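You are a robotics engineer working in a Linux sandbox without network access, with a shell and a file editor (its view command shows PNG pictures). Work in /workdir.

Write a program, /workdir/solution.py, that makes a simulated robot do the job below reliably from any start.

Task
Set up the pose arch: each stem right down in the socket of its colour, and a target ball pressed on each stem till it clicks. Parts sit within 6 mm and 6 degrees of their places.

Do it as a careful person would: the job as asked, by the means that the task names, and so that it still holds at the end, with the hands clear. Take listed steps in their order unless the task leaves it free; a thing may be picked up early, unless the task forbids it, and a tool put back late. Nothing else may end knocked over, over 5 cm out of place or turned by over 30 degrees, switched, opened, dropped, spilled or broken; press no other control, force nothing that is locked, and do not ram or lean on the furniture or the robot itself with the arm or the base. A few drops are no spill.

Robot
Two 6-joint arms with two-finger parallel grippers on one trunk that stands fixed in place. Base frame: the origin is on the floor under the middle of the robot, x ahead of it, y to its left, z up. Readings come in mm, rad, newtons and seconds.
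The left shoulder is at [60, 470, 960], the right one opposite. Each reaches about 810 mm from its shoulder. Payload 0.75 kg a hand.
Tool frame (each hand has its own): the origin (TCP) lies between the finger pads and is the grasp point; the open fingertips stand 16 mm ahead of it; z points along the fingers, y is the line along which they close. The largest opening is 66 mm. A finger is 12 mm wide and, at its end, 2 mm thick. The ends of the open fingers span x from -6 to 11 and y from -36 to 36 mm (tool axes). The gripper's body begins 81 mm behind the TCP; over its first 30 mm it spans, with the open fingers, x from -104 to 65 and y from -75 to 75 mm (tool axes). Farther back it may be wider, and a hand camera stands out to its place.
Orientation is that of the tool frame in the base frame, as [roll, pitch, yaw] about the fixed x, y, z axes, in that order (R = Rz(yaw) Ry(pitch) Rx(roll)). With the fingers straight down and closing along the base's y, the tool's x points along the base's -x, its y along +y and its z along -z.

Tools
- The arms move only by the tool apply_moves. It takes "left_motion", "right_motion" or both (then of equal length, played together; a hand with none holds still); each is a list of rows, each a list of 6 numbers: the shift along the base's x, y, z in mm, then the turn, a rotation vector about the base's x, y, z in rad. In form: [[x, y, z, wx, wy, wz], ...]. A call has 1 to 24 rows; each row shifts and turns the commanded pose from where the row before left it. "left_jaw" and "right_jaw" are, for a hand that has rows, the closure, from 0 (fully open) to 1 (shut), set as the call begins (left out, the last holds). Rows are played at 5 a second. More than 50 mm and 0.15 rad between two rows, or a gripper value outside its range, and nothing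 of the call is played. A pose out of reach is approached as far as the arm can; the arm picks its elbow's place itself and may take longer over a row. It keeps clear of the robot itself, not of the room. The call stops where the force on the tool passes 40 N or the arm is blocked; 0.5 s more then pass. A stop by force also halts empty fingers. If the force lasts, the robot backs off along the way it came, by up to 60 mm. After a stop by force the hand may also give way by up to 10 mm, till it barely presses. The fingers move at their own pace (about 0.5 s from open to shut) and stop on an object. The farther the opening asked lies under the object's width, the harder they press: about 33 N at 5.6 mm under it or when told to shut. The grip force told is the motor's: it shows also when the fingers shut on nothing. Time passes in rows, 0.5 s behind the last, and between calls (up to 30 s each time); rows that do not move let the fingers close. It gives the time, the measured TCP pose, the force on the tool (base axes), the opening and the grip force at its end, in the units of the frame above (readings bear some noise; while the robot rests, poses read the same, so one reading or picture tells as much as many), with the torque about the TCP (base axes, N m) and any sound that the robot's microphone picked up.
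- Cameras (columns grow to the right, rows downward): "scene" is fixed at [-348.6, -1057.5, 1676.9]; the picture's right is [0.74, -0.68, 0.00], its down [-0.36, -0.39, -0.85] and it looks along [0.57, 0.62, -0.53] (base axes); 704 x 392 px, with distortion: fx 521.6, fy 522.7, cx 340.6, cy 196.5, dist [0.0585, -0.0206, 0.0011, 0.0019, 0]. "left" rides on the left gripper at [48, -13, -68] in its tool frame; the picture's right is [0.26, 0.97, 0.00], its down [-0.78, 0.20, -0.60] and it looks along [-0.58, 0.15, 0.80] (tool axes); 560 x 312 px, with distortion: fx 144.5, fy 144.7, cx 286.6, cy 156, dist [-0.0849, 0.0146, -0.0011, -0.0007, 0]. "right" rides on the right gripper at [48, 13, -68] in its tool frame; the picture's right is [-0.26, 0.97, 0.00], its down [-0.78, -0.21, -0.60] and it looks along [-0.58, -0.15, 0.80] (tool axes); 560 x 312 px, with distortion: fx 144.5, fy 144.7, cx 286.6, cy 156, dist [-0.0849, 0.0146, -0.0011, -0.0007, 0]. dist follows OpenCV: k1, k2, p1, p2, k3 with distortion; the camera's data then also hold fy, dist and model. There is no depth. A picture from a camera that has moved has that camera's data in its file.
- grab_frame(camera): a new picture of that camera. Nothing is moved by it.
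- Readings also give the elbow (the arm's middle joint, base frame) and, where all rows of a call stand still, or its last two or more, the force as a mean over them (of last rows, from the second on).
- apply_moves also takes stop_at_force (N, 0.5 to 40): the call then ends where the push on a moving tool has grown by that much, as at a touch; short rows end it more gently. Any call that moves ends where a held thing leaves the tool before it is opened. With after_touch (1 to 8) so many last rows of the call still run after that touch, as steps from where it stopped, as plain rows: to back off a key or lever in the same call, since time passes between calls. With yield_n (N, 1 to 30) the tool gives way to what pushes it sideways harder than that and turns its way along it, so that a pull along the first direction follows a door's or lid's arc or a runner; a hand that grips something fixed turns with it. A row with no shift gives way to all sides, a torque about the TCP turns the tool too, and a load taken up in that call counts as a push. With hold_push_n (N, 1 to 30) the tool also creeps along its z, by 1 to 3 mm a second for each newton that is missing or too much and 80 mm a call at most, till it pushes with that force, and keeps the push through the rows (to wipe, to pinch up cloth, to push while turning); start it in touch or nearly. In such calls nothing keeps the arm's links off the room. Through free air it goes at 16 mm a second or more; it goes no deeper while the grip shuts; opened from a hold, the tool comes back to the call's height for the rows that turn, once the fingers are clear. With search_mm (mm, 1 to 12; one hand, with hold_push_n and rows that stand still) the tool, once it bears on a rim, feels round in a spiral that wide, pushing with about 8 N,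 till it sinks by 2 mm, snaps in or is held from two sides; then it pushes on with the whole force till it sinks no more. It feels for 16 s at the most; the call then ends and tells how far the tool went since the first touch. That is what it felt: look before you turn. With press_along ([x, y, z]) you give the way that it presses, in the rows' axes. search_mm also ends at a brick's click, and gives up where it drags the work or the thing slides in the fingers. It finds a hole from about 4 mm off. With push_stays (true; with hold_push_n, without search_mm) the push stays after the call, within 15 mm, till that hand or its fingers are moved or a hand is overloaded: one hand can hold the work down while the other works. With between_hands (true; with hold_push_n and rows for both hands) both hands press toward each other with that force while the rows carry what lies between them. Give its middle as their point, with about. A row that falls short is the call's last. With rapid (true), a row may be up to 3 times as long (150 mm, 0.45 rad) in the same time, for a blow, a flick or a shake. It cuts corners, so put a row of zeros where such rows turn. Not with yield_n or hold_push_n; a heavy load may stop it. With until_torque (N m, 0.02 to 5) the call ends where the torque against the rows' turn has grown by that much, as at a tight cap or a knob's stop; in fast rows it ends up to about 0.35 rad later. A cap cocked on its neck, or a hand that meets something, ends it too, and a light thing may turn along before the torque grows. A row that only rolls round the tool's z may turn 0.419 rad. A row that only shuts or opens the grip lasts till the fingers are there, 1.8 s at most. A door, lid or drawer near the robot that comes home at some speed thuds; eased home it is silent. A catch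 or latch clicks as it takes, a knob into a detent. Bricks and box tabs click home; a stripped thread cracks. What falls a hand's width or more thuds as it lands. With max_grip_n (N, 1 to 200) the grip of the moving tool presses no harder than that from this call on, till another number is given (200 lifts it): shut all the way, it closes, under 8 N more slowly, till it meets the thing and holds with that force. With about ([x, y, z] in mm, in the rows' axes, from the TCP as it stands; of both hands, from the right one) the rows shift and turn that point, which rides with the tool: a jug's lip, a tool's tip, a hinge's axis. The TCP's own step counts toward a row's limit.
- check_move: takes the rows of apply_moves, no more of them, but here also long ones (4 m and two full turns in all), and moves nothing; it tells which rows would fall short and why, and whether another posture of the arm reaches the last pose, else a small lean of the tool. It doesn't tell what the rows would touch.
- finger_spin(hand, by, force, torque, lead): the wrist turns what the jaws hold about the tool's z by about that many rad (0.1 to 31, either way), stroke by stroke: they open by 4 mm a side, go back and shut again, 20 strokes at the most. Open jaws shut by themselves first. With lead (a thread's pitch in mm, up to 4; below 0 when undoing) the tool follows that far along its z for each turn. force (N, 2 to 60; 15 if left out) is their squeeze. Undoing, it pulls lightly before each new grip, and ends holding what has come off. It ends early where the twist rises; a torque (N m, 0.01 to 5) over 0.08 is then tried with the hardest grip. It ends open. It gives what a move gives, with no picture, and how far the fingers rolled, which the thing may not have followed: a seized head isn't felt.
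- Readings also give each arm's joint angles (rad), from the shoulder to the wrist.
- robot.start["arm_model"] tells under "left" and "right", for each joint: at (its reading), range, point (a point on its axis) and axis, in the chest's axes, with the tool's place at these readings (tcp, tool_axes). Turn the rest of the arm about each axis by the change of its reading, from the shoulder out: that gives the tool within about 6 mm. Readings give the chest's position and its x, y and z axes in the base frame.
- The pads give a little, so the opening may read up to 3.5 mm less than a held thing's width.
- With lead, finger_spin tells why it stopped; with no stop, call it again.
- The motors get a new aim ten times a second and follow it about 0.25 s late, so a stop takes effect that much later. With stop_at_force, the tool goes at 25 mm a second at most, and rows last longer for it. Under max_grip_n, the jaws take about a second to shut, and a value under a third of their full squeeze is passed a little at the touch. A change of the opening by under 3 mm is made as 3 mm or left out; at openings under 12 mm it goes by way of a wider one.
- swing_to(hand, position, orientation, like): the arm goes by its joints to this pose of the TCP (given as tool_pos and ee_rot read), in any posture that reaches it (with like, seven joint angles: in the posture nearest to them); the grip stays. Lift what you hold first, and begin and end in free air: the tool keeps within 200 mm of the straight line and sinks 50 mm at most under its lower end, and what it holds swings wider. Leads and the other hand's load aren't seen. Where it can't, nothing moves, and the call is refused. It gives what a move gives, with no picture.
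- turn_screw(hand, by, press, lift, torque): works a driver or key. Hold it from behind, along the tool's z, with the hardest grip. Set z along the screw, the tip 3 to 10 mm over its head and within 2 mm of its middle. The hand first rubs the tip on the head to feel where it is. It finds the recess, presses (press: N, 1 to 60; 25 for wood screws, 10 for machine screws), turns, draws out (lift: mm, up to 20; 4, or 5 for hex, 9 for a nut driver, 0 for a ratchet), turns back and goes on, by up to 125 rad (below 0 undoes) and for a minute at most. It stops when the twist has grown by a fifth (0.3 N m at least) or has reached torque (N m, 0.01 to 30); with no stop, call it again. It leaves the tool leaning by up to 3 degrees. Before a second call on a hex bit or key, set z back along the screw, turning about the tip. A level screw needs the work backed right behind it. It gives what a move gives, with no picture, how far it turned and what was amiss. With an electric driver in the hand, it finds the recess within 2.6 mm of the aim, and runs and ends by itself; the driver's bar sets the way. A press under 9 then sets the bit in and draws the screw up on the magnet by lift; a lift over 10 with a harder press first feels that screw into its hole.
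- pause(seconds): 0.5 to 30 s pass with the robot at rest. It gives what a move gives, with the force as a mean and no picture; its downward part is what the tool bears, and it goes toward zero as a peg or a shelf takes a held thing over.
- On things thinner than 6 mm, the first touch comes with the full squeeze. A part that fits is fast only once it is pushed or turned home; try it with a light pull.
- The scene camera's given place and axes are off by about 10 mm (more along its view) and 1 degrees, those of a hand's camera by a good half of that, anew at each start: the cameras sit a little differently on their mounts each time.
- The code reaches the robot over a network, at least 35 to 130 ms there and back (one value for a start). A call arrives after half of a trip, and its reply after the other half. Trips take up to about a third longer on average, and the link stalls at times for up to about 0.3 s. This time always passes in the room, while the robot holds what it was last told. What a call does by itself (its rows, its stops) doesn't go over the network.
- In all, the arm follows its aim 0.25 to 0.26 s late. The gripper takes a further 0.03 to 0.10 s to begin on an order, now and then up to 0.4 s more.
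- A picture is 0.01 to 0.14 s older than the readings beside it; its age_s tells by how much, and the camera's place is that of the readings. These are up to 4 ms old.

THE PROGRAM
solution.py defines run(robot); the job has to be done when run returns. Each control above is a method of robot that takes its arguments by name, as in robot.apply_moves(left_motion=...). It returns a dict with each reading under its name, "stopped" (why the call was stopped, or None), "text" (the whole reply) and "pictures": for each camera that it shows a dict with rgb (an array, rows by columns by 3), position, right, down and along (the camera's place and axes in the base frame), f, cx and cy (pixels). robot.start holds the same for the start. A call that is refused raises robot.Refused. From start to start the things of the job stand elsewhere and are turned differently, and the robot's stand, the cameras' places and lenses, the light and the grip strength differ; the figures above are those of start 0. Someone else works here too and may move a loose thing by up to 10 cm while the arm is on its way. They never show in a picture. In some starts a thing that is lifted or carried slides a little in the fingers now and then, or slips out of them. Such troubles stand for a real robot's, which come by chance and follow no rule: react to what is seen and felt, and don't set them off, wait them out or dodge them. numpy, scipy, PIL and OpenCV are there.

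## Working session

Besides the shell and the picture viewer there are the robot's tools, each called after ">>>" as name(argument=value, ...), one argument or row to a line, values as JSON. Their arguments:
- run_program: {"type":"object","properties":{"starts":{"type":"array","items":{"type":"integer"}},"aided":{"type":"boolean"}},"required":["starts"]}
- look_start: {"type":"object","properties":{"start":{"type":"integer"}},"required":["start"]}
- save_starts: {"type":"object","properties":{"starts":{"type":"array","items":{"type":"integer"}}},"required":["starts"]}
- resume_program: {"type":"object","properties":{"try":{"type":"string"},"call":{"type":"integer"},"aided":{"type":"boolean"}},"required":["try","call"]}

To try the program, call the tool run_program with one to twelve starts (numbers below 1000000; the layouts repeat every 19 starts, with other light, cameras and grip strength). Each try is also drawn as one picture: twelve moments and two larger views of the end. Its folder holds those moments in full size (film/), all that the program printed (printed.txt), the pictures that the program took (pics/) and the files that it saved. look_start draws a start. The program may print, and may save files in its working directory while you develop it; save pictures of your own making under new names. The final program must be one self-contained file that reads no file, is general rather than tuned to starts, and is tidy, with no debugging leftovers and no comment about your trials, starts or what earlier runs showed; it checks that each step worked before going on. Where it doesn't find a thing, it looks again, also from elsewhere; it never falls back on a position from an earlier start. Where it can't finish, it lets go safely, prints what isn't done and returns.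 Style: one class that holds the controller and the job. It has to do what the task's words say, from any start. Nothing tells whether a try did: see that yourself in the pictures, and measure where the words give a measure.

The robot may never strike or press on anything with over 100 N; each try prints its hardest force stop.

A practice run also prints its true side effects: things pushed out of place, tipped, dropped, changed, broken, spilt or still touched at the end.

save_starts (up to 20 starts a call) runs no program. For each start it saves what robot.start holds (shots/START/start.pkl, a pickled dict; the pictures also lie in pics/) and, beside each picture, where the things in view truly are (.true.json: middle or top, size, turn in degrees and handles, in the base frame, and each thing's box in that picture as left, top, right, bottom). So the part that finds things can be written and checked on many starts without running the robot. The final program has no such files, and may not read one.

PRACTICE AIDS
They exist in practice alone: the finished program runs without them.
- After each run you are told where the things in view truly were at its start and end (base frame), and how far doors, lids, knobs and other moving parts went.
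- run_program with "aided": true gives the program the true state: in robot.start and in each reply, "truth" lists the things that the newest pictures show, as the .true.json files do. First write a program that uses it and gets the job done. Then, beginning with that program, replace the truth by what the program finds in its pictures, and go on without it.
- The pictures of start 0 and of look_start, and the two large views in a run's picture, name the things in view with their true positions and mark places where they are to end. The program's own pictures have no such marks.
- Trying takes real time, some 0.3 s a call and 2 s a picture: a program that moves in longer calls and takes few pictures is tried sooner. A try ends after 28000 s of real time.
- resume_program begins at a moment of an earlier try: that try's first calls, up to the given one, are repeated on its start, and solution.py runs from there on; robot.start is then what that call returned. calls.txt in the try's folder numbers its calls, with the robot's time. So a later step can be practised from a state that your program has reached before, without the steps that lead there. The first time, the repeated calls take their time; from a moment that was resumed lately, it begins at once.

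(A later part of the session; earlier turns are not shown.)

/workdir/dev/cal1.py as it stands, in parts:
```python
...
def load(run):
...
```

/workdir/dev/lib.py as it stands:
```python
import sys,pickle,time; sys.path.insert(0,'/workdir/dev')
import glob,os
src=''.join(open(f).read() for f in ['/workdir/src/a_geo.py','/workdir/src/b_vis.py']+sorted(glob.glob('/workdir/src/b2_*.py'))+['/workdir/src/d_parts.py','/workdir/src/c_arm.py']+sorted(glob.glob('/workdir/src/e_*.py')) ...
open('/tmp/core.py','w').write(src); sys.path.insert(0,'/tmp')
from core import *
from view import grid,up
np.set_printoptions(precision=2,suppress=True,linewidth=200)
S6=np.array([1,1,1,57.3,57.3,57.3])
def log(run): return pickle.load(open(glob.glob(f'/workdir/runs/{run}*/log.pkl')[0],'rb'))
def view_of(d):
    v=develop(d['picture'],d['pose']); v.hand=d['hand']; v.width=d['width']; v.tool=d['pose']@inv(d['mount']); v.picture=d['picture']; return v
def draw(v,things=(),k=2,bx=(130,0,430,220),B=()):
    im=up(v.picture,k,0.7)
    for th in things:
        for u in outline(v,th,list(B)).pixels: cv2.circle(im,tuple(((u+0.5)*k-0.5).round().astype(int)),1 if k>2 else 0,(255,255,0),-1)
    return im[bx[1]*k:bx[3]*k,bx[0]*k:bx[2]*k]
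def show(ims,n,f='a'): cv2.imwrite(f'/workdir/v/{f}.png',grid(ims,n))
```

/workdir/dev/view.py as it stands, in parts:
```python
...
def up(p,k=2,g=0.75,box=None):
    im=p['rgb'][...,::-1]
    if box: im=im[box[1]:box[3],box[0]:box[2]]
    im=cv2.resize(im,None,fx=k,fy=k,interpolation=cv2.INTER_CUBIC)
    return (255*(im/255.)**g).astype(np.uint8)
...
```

```bash
cd /workdir; ls; ls dev; cat mk.sh; cat dev/view.py; ls runs; ls runs/011_start5 runs/011_start5/pics | head -60; python -c "
import pickle
L=pickle.load(open('dev/layouts.pkl','rb'))
for i,(xy,B) in enumerate(L): print(i,xy,B)
"
```

```text
dev
mk.sh
pics
runs
shots
solution.py
src
start0
v
__pycache__
base.py
cal1.py
cal2.py
cal3.py
devjob.py
e1.py
fing.py
fing2.py
kerr.py
kin.py
layouts.pkl
lib.py
plot.py
view.py
vis.py
#!/bin/bash
cd /workdir/src; cat a_geo.py b_vis.py $(ls b2_*.py 2>/dev/null) d_parts.py c_arm.py $(ls e_*.py 2>/dev/null) $1 > /workdir/solution.py; python -c "import ast;ast.parse(open('/workdir/solution.py').read())"
import pickle,sys,numpy as np,cv2
def pics(path):
    L=pickle.load(open(path,'rb')); out=[]
    for tag,r,cmd in L[1:]:
        for c,p in r.get('pictures',{}).items(): out.append((tag,c,p))
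    return out
def up(p,k=2,g=0.75,box=None):
    im=p['rgb'][...,::-1]
    if box: im=im[box[1]:box[3],box[0]:box[2]]
    im=cv2.resize(im,None,fx=k,fy=k,interpolation=cv2.INTER_CUBIC)
    return (255*(im/255.)**g).astype(np.uint8)
def grid(ims,n):
    H=max(i.shape[0] for i in ims);W=max(i.shape[1] for i in ims)
    ims=[cv2.copyMakeBorder(i,0,H-i.shape[0],0,W-i.shape[1],cv2.BORDER_CONSTANT) for i in ims]
    ims=list(ims)+[ims[0]*0]*(-len(ims)%n)
    return np.vstack([np.hstack(ims[i:i+n]) for i in range(0,len(ims),n)])
002_start3
003_start3
004_start5
005_start13
005_start2
005_start6
006_start6
007_start2
008_start2
008_start9
009_start13
010_start9
011_start10
011_start14
011_start18
011_start5
011_start7
011_start8
runs/011_start5:
calls.txt
film
film.png
log.pkl
pics
printed.txt
solution.py

runs/011_start5/pics:
000_left.json
000_left.png
000_right.json
000_right.png
000_scene.json
000_scene.png
007_left.json
007_left.png
010_left.json
010_left.png
012_left.json
012_left.png
015_left.json
015_left.png
017_left.json
017_left.png
020_left.json
020_left.png
024_right.json
024_right.png
026_right.json
026_right.png
028_right.json
028_right.png
033_right.json
033_right.png
035_right.json
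035_right.png
040_right.json
040_right.png
043_right.json
043_right.png
045_right.json
045_right.png
048_right.json
048_right.png
050_right.json
050_right.png
053_right.json
053_right.png
055_right.json
055_right.png
058_right.json
058_right.png
060_right.json
060_right.png
063_right.json
063_right.png
065_right.json
065_right.png
0 (420, 0) {(426.0, -65.0, 753.0): (165.0, 75), (525.0, -237.0, 752.0): (-175.0, 75), (536.0, -266.0, 753.0): (131.0, 75), (595.0, -309.0, 753.0): (128.0, 75), (612.0, -478.0, 753.0): (84.0, 75)}
1 (370, -100) {(393.0, -146.0, 753.0): (-114.0, 75), (418.0, -273.0, 753.0): (33.0, 75), (500.0, -433.0, 753.0): (110.0, 75), (436.0, -415.0, 753.0): (-36.0, 75), (304.0, -364.0, 753.0): (152.0, 75)}
2 (370, 0) {(335.0, -82.0, 753.0): (10.0, 75), (461.0, -233.0, 753.0): (73.0, 75), (302.0, -233.0, 753.0): (-93.0, 75), (553.0, -303.0, 753.0): (116.0, 75), (278.0, -406.0, 753.0): (114.0, 75)}
3 (320, 0) {(349.0, -50.0, 753.0): (39.0, 75), (267.0, -123.0, 753.0): (82.0, 75), (300.0, -291.0, 759.0): (-66.0, 75), (476.0, -307.0, 753.0): (151.0, 75), (357.0, -374.0, 753.0): (99.0, 75)}
4 (420, -50) {(365.0, -269.0, 753.0): (-115.0, 75), (539.0, -318.0, 753.0): (12.0, 75), (472.0, -383.0, 752.0): (-32.0, 75), (513.0, -398.0, 753.0): (136.0, 75), (349.0, -485.0, 753.0): (126.0, 75)}
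5 (370, 50) {(284.0, -63.0, 753.0): (162.0, 75), (450.0, -240.0, 753.0): (123.0, 75), (370.0, -250.0, 765.0): (90.0, 0), (290.0, -210.0, 753.0): (88.0, 75), (262.0, -263.0, 752.0): (94.0, 75)}
6 (320, 0) {(269.0, -113.0, 753.0): (-95.0, 75), (439.0, -255.0, 753.0): (-30.0, 75), (475.0, -312.0, 753.0): (66.0, 75), (406.0, -391.0, 753.0): (154.0, 75), (275.0, -423.0, 753.0): (86.0, 75)}
7 (370, -50) {(282.0, -271.0, 753.0): (-129.0, 75), (352.0, -294.0, 759.0): (-69.0, 75), (358.0, -354.0, 759.0): (68.0, 75), (481.0, -305.0, 753.0): (1.0, 75), (300.0, -422.0, 753.0): (-41.0, 75)}
8 (420, 50) {(483.0, -213.0, 753.0): (-44.0, 75), (343.0, -212.0, 753.0): (-15.0, 75), (383.0, -266.0, 754.0): (121.0, 91), (336.0, -358.0, 753.0): (175.0, 75), (477.0, -379.0, 753.0): (-43.0, 75)}
9 (470, 100) {(414.0, 65.0, 753.0): (44.0, 75), (403.0, -203.0, 753.0): (75.0, 75), (592.0, -231.0, 753.0): (6.0, 75), (452.0, -262.0, 759.0): (-14.0, 75), (541.0, -358.0, 753.0): (-91.0, 75)}
10 (420, 50) {(487.0, -104.0, 755.0): (-130.0, 102), (517.0, -226.0, 752.0): (-85.0, 75), (524.0, -184.0, 752.0): (51.0, 75), (601.0, -338.0, 753.0): (124.0, 75), (548.0, -435.0, 753.0): (164.0, 75)}
11 (420, 100) {(441.0, -14.0, 753.0): (-171.0, 75), (339.0, -30.0, 753.0): (-81.0, 75), (618.0, -209.0, 753.0): (131.0, 75), (345.0, -172.0, 753.0): (164.0, 75), (534.0, -261.0, 753.0): (-89.0, 75)}
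12 (370, -50) {(524.0, -306.0, 753.0): (163.0, 75), (431.0, -336.0, 753.0): (-99.0, 75), (279.0, -456.0, 753.0): (135.0, 75), (546.0, -468.0, 753.0): (-147.0, 75), (575.0, -534.0, 753.0): (9.0, 75)}
13 (420, 50) {(472.0, -63.0, 753.0): (-104.0, 75), (335.0, -58.0, 753.0): (-52.0, 75), (338.0, -247.0, 753.0): (-142.0, 75), (435.0, -312.0, 759.0): (85.0, 75), (613.0, -298.0, 753.0): (-67.0, 75)}
14 (420, 50) {(426.0, -101.0, 754.0): (80.0, 91), (519.0, -192.0, 753.0): (-76.0, 75), (337.0, -161.0, 753.0): (-130.0, 75), (309.0, -343.0, 753.0): (173.0, 75), (348.0, -396.0, 753.0): (-9.0, 75)}
15 (420, -50) {(399.0, -173.0, 753.0): (-102.0, 75), (326.0, -272.0, 753.0): (-128.0, 75), (553.0, -304.0, 753.0): (-82.0, 75), (620.0, -301.0, 753.0): (-47.0, 75), (366.0, -389.0, 753.0): (180.0, 75)}
16 (370, 50) {(336.0, -14.0, 753.0): (132.0, 75), (355.0, -174.0, 759.0): (65.0, 75), (304.0, -236.0, 753.0): (8.0, 75), (506.0, -286.0, 753.0): (-160.0, 75), (470.0, -229.0, 753.0): (20.0, 75)}
17 (470, 0) {(474.0, -68.0, 753.0): (-136.0, 75), (589.0, -287.0, 753.0): (-119.0, 75), (409.0, -330.0, 753.0): (-14.0, 75), (406.0, -395.0, 753.0): (10.0, 75), (597.0, -381.0, 753.0): (44.0, 75)}
18 (370, 50) {(295.0, -119.0, 753.0): (59.0, 75), (390.0, -171.0, 758.0): (5.0, 63), (581.0, -250.0, 753.0): (-40.0, 75), (332.0, -318.0, 753.0): (37.0, 75), (292.0, -322.0, 753.0): (139.0, 75)}
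```

View /workdir/start0/pics/000_scene.png

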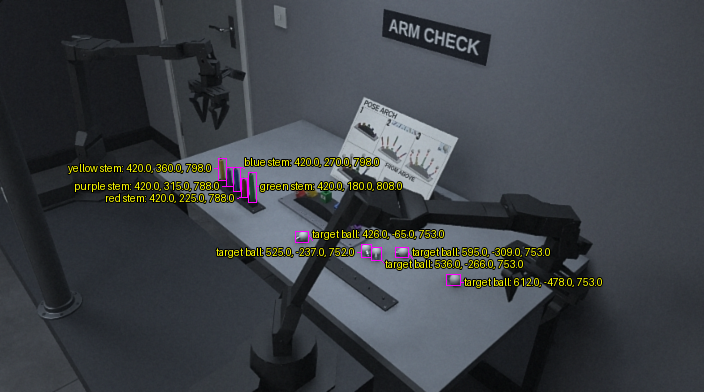

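```bash
cd /workdir; cat > /tmp/b1.py <<'E'
exec(open('/workdir/dev/lib.py').read())
V,M=log('011_start5')
print(len(V))
ims=[up(d['picture'],1.4,0.7) for d in V[12:16]]
show(ims,2,'a')
ims=[up(d['picture'],4,0.7,(230,20,340,130)) for d in V[16:26]]
show(ims[:8],4,'b')
E
python /tmp/b1.py
```

```text
26
```

View /workdir/v/a.png

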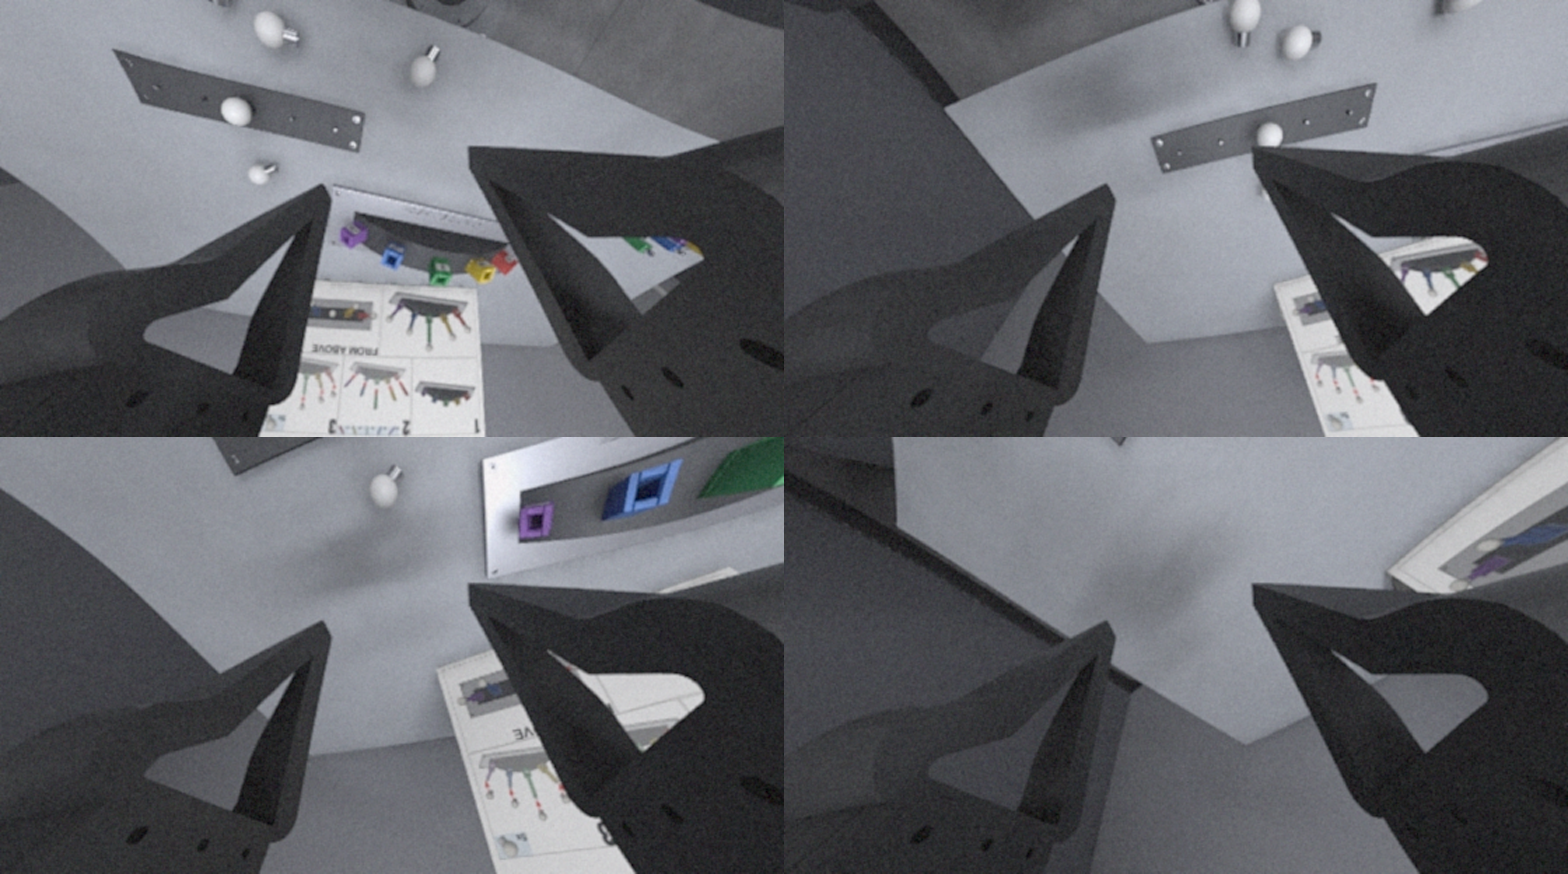

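View /workdir/v/b.png

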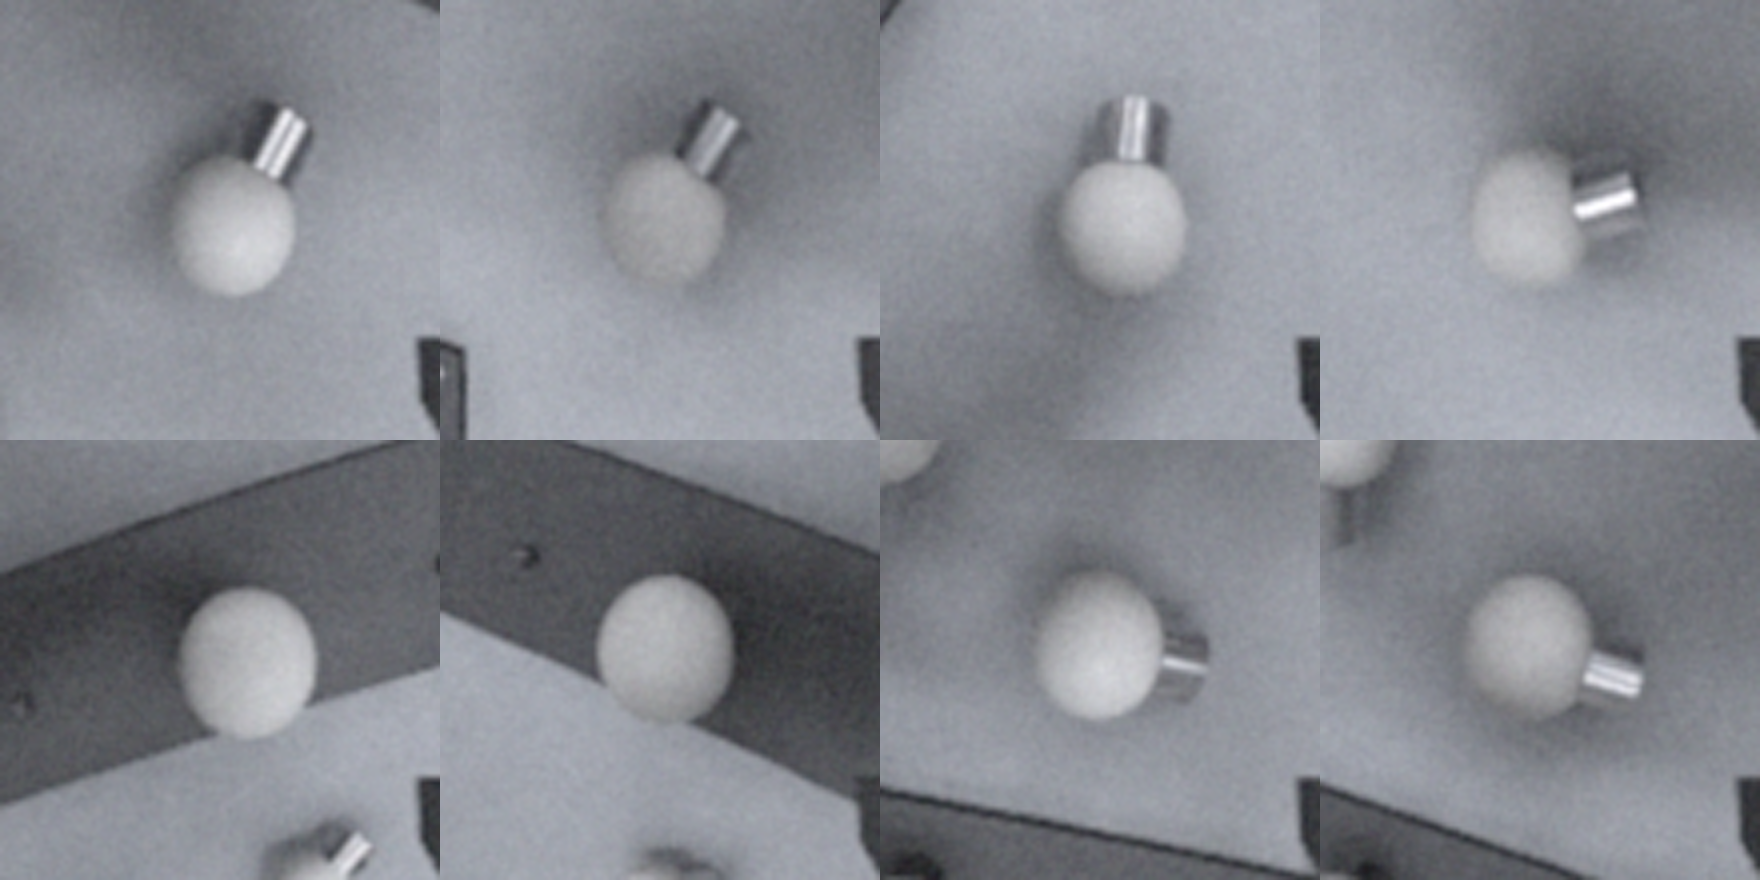

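```bash
cd /workdir; cat > /tmp/b2.py <<'E'
exec(open('/workdir/dev/lib.py').read())
ims=[]
for s in (5,8,10,18,14,7):
    V,M=log('011_start%d'%s)
    for k in (12,13):
        v=view_of(V[k]); sm=cv2.GaussianBlur(v.image,(0,0),1.2)
        w=(sm[...,0]-sm[...,2])/(sm.mean(2)+10)
        g=np.clip(128+w*1800,0,255).astype(np.uint8)
        ims.append(up(v.picture,1,0.7)[:170,60:460]); ims.append(cv2.cvtColor(g,cv2.COLOR_GRAY2BGR)[:170,60:460])
show(ims,4,'a')
E
python /tmp/b2.py
```

```text
(no output)
```

View /workdir/v/a.png

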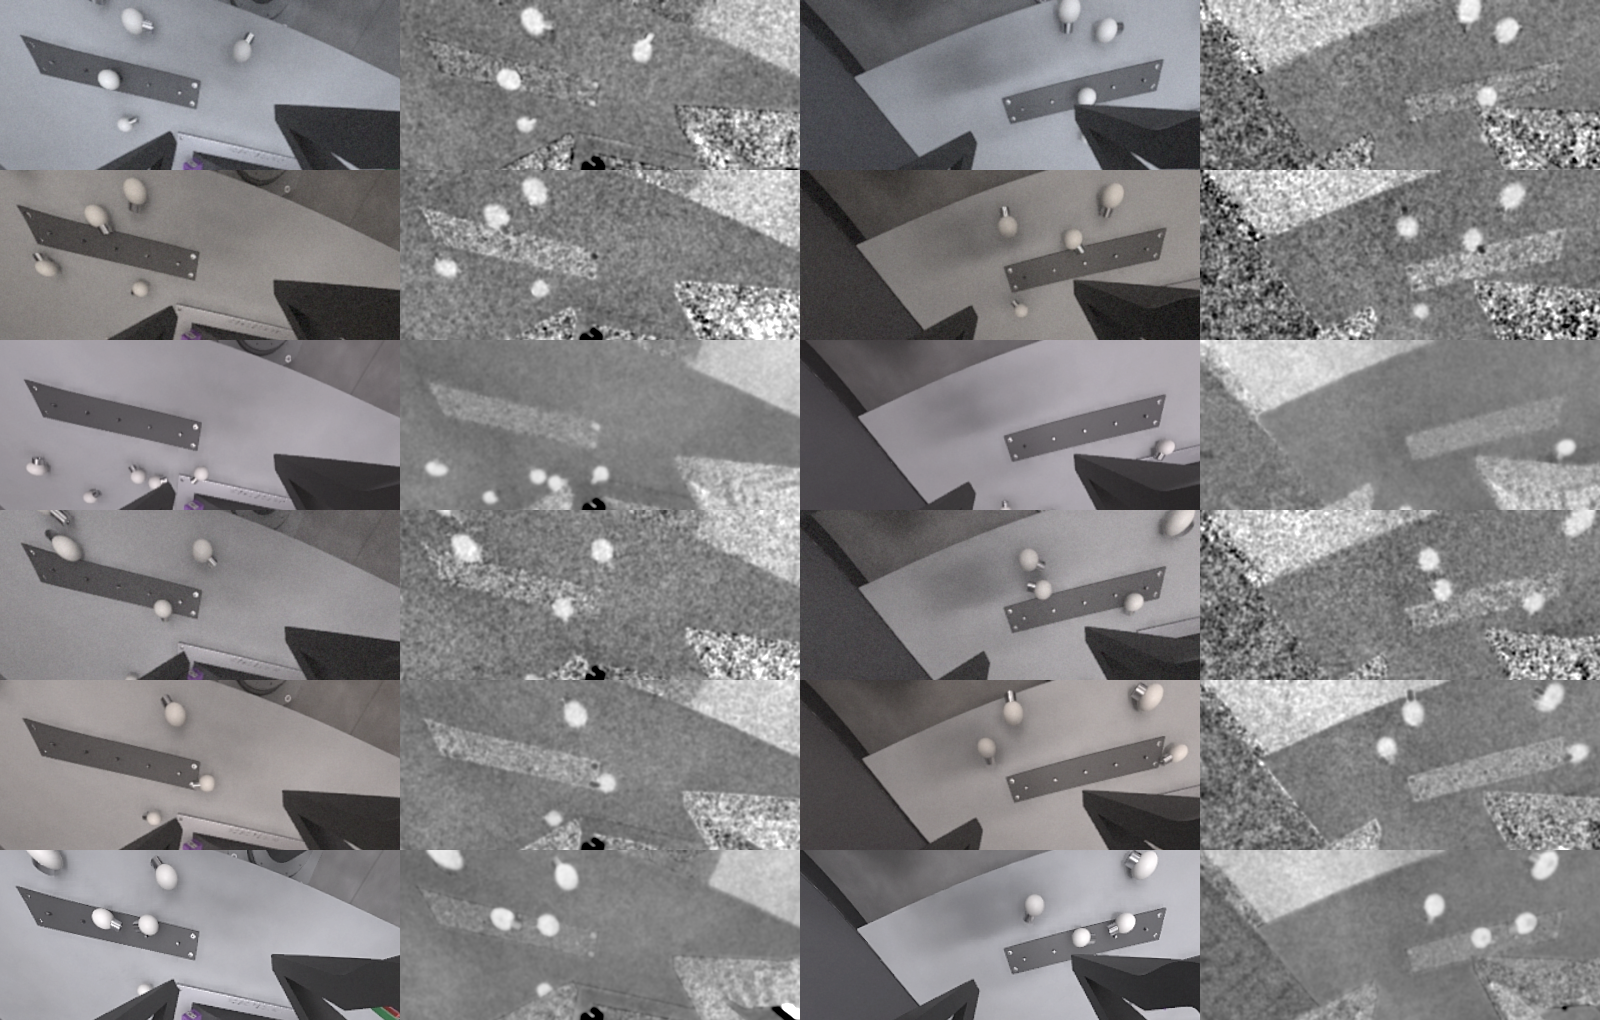

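```bash
cd /workdir; cat > /tmp/b3.py <<'E'
exec(open('/workdir/dev/lib.py').read())
for s in (5,8,7):
    V,M=log('011_start%d'%s)
    out=[]
    for d in V[6:]:
        image=d['picture']['rgb'].astype(np.float32); smooth=cv2.GaussianBlur(image,(0,0),1.0); grey=smooth.mean(2)
        bright=(grey>=np.median(grey))&(grey<245); g=np.median(smooth[bright]/grey[bright,None],axis=0)
        out.append((round(float(1000*(g[0]-g[2]))),round(float(np.median(grey[bright])))))
    print(out)
for f in sorted(glob.glob('/workdir/shots/*/start.pkl'))[:60]:
    S=pickle.load(open(f,'rb'))
    print(f.split('/')[-2],[ (int(np.percentile(S['pictures'][h]['rgb'].mean(2),85)), round(float((S['pictures'][h]['rgb'].max(2)>=250).mean()),3)) for h in ('left','right')],end='; ')
E
python /tmp/b3.py; cat shots/5/pics/*scene*.true.json 2>/dev/null | head -c 1500 || ls shots/5
```

```text
[(-102, 98), (-105, 128), (-105, 140), (-105, 114), (-104, 126), (-104, 136), (-104, 135), (-104, 123), (-106, 118), (-105, 108), (-102, 126), (-103, 138), (-109, 119), (-102, 135), (-108, 123), (-102, 120), (-105, 129), (-105, 126), (-105, 131), (-104, 113)]
[(79, 74), (77, 102), (84, 106), (81, 94), (81, 97), (81, 101), (77, 104), (79, 95), (80, 103), (78, 88), (78, 102), (82, 98), (77, 97), (79, 91), (76, 98), (76, 100), (81, 75), (78, 96), (76, 99), (80, 87)]
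[(-41, 121), (-44, 152), (-32, 150), (-38, 147), (-38, 137), (-45, 156), (-43, 148), (-43, 138), (-43, 149), (-41, 142), (-45, 144), (-43, 143), (-43, 145), (-43, 143), (-46, 139), (-44, 146), (-45, 148), (-43, 145), (-43, 125), (-43, 113)]
0 [(146, 0.0), (124, 0.0)]; 1 [(128, 0.0), (147, 0.0)]; 10 [(154, 0.0), (146, 0.0)]; 11 [(134, 0.0), (146, 0.0)]; 12 [(143, 0.0), (147, 0.001)]; 13 [(151, 0.0), (128, 0.0)]; 14 [(153, 0.003), (142, 0.0)]; 15 [(122, 0.0), (124, 0.0)]; 16 [(126, 0.0), (116, 0.0)]; 17 [(167, 0.01), (155, 0.0)]; 18 [(101, 0.0), (127, 0.0)]; 2 [(107, 0.0), (130, 0.0)]; 3 [(140, 0.001), (143, 0.0)]; 4 [(136, 0.0), (138, 0.0)]; 5 [(141, 0.0), (145, 0.0)]; 6 [(124, 0.0), (109, 0.0)]; 7 [(125, 0.0), (146, 0.0)]; 8 [(132, 0.0), (122, 0.0)]; 9 [(160, 0.001), (146, 0.0)]; {"time_s": 0.0, "things": [{"name": "red stem", "centre": [370.0, 275.0, 788.0], "size": [12.0, 12.0, 84.0], "yaw": -90.0, "tilt": 0, "foot_top_z": [746.0, 830.0]}, {"name": "yellow stem", "centre": [370.0, 410.0, 798.0], "size": [12.0, 12.0, 104.0], "yaw": -90.0, "tilt": 0, "foot_top_z": [746.0, 850.0], "box": [298, 118, 303, 134]}, {"name": "green stem", "centre": [370.0, 230.0, 808.0], "size": [12.0, 12.0, 124.0], "yaw": -90.0, "tilt": 0, "foot_top_z": [746.0, 870.0], "box": [299, 143, 306, 180]}, {"name": "blue stem", "centre": [370.0, 320.0, 798.0], "size": [12.0, 12.0, 104.0], "yaw": -90.0, "tilt": 0, "foot_top_z": [746.0, 850.0], "box": [299, 133, 304, 145]}, {"name": "purple stem", "centre": [370.0, 365.0, 788.0], "size": [12.0, 12.0, 84.0], "yaw": -90.0, "tilt": 0, "foot_top_z": [746.0, 830.0]}, {"name": "target ball", "centre": [284.0, -63.0, 753.0], "size": [28.0, 28.0, 38.0], "yaw": 162.0, "tilt": 75, "foot_top_z": [734.0, 771.0], "box": [258, 259, 277, 272]}, {"name": "target ball",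 "centre": [450.0, -240.0, 753.0], "size": [28.0, 28.0, 38.0], "yaw": 123.0, "tilt": 75, "foot_top_z": [734.0, 771.0], "box": [350, 322, 370, 341]}, {"name": "target ball", "centre": [370.0, -250.0, 765.0], "size": [28.0, 28.0, 38.0], "yaw": 90.0, "tilt": 0, "foot_top_z": [746.0, 783.0], "box": [306, 326, 322, 347]}, {"name": "target ball", "centre": [290.0, -210.0, 753.0], "size": [28.0, 28.0, 38.0], "yaw": 88.0, "tilt": 75, "foot_top_z": [734.0, 771.0], "box": [260, 315, 276, 336]}, 
```

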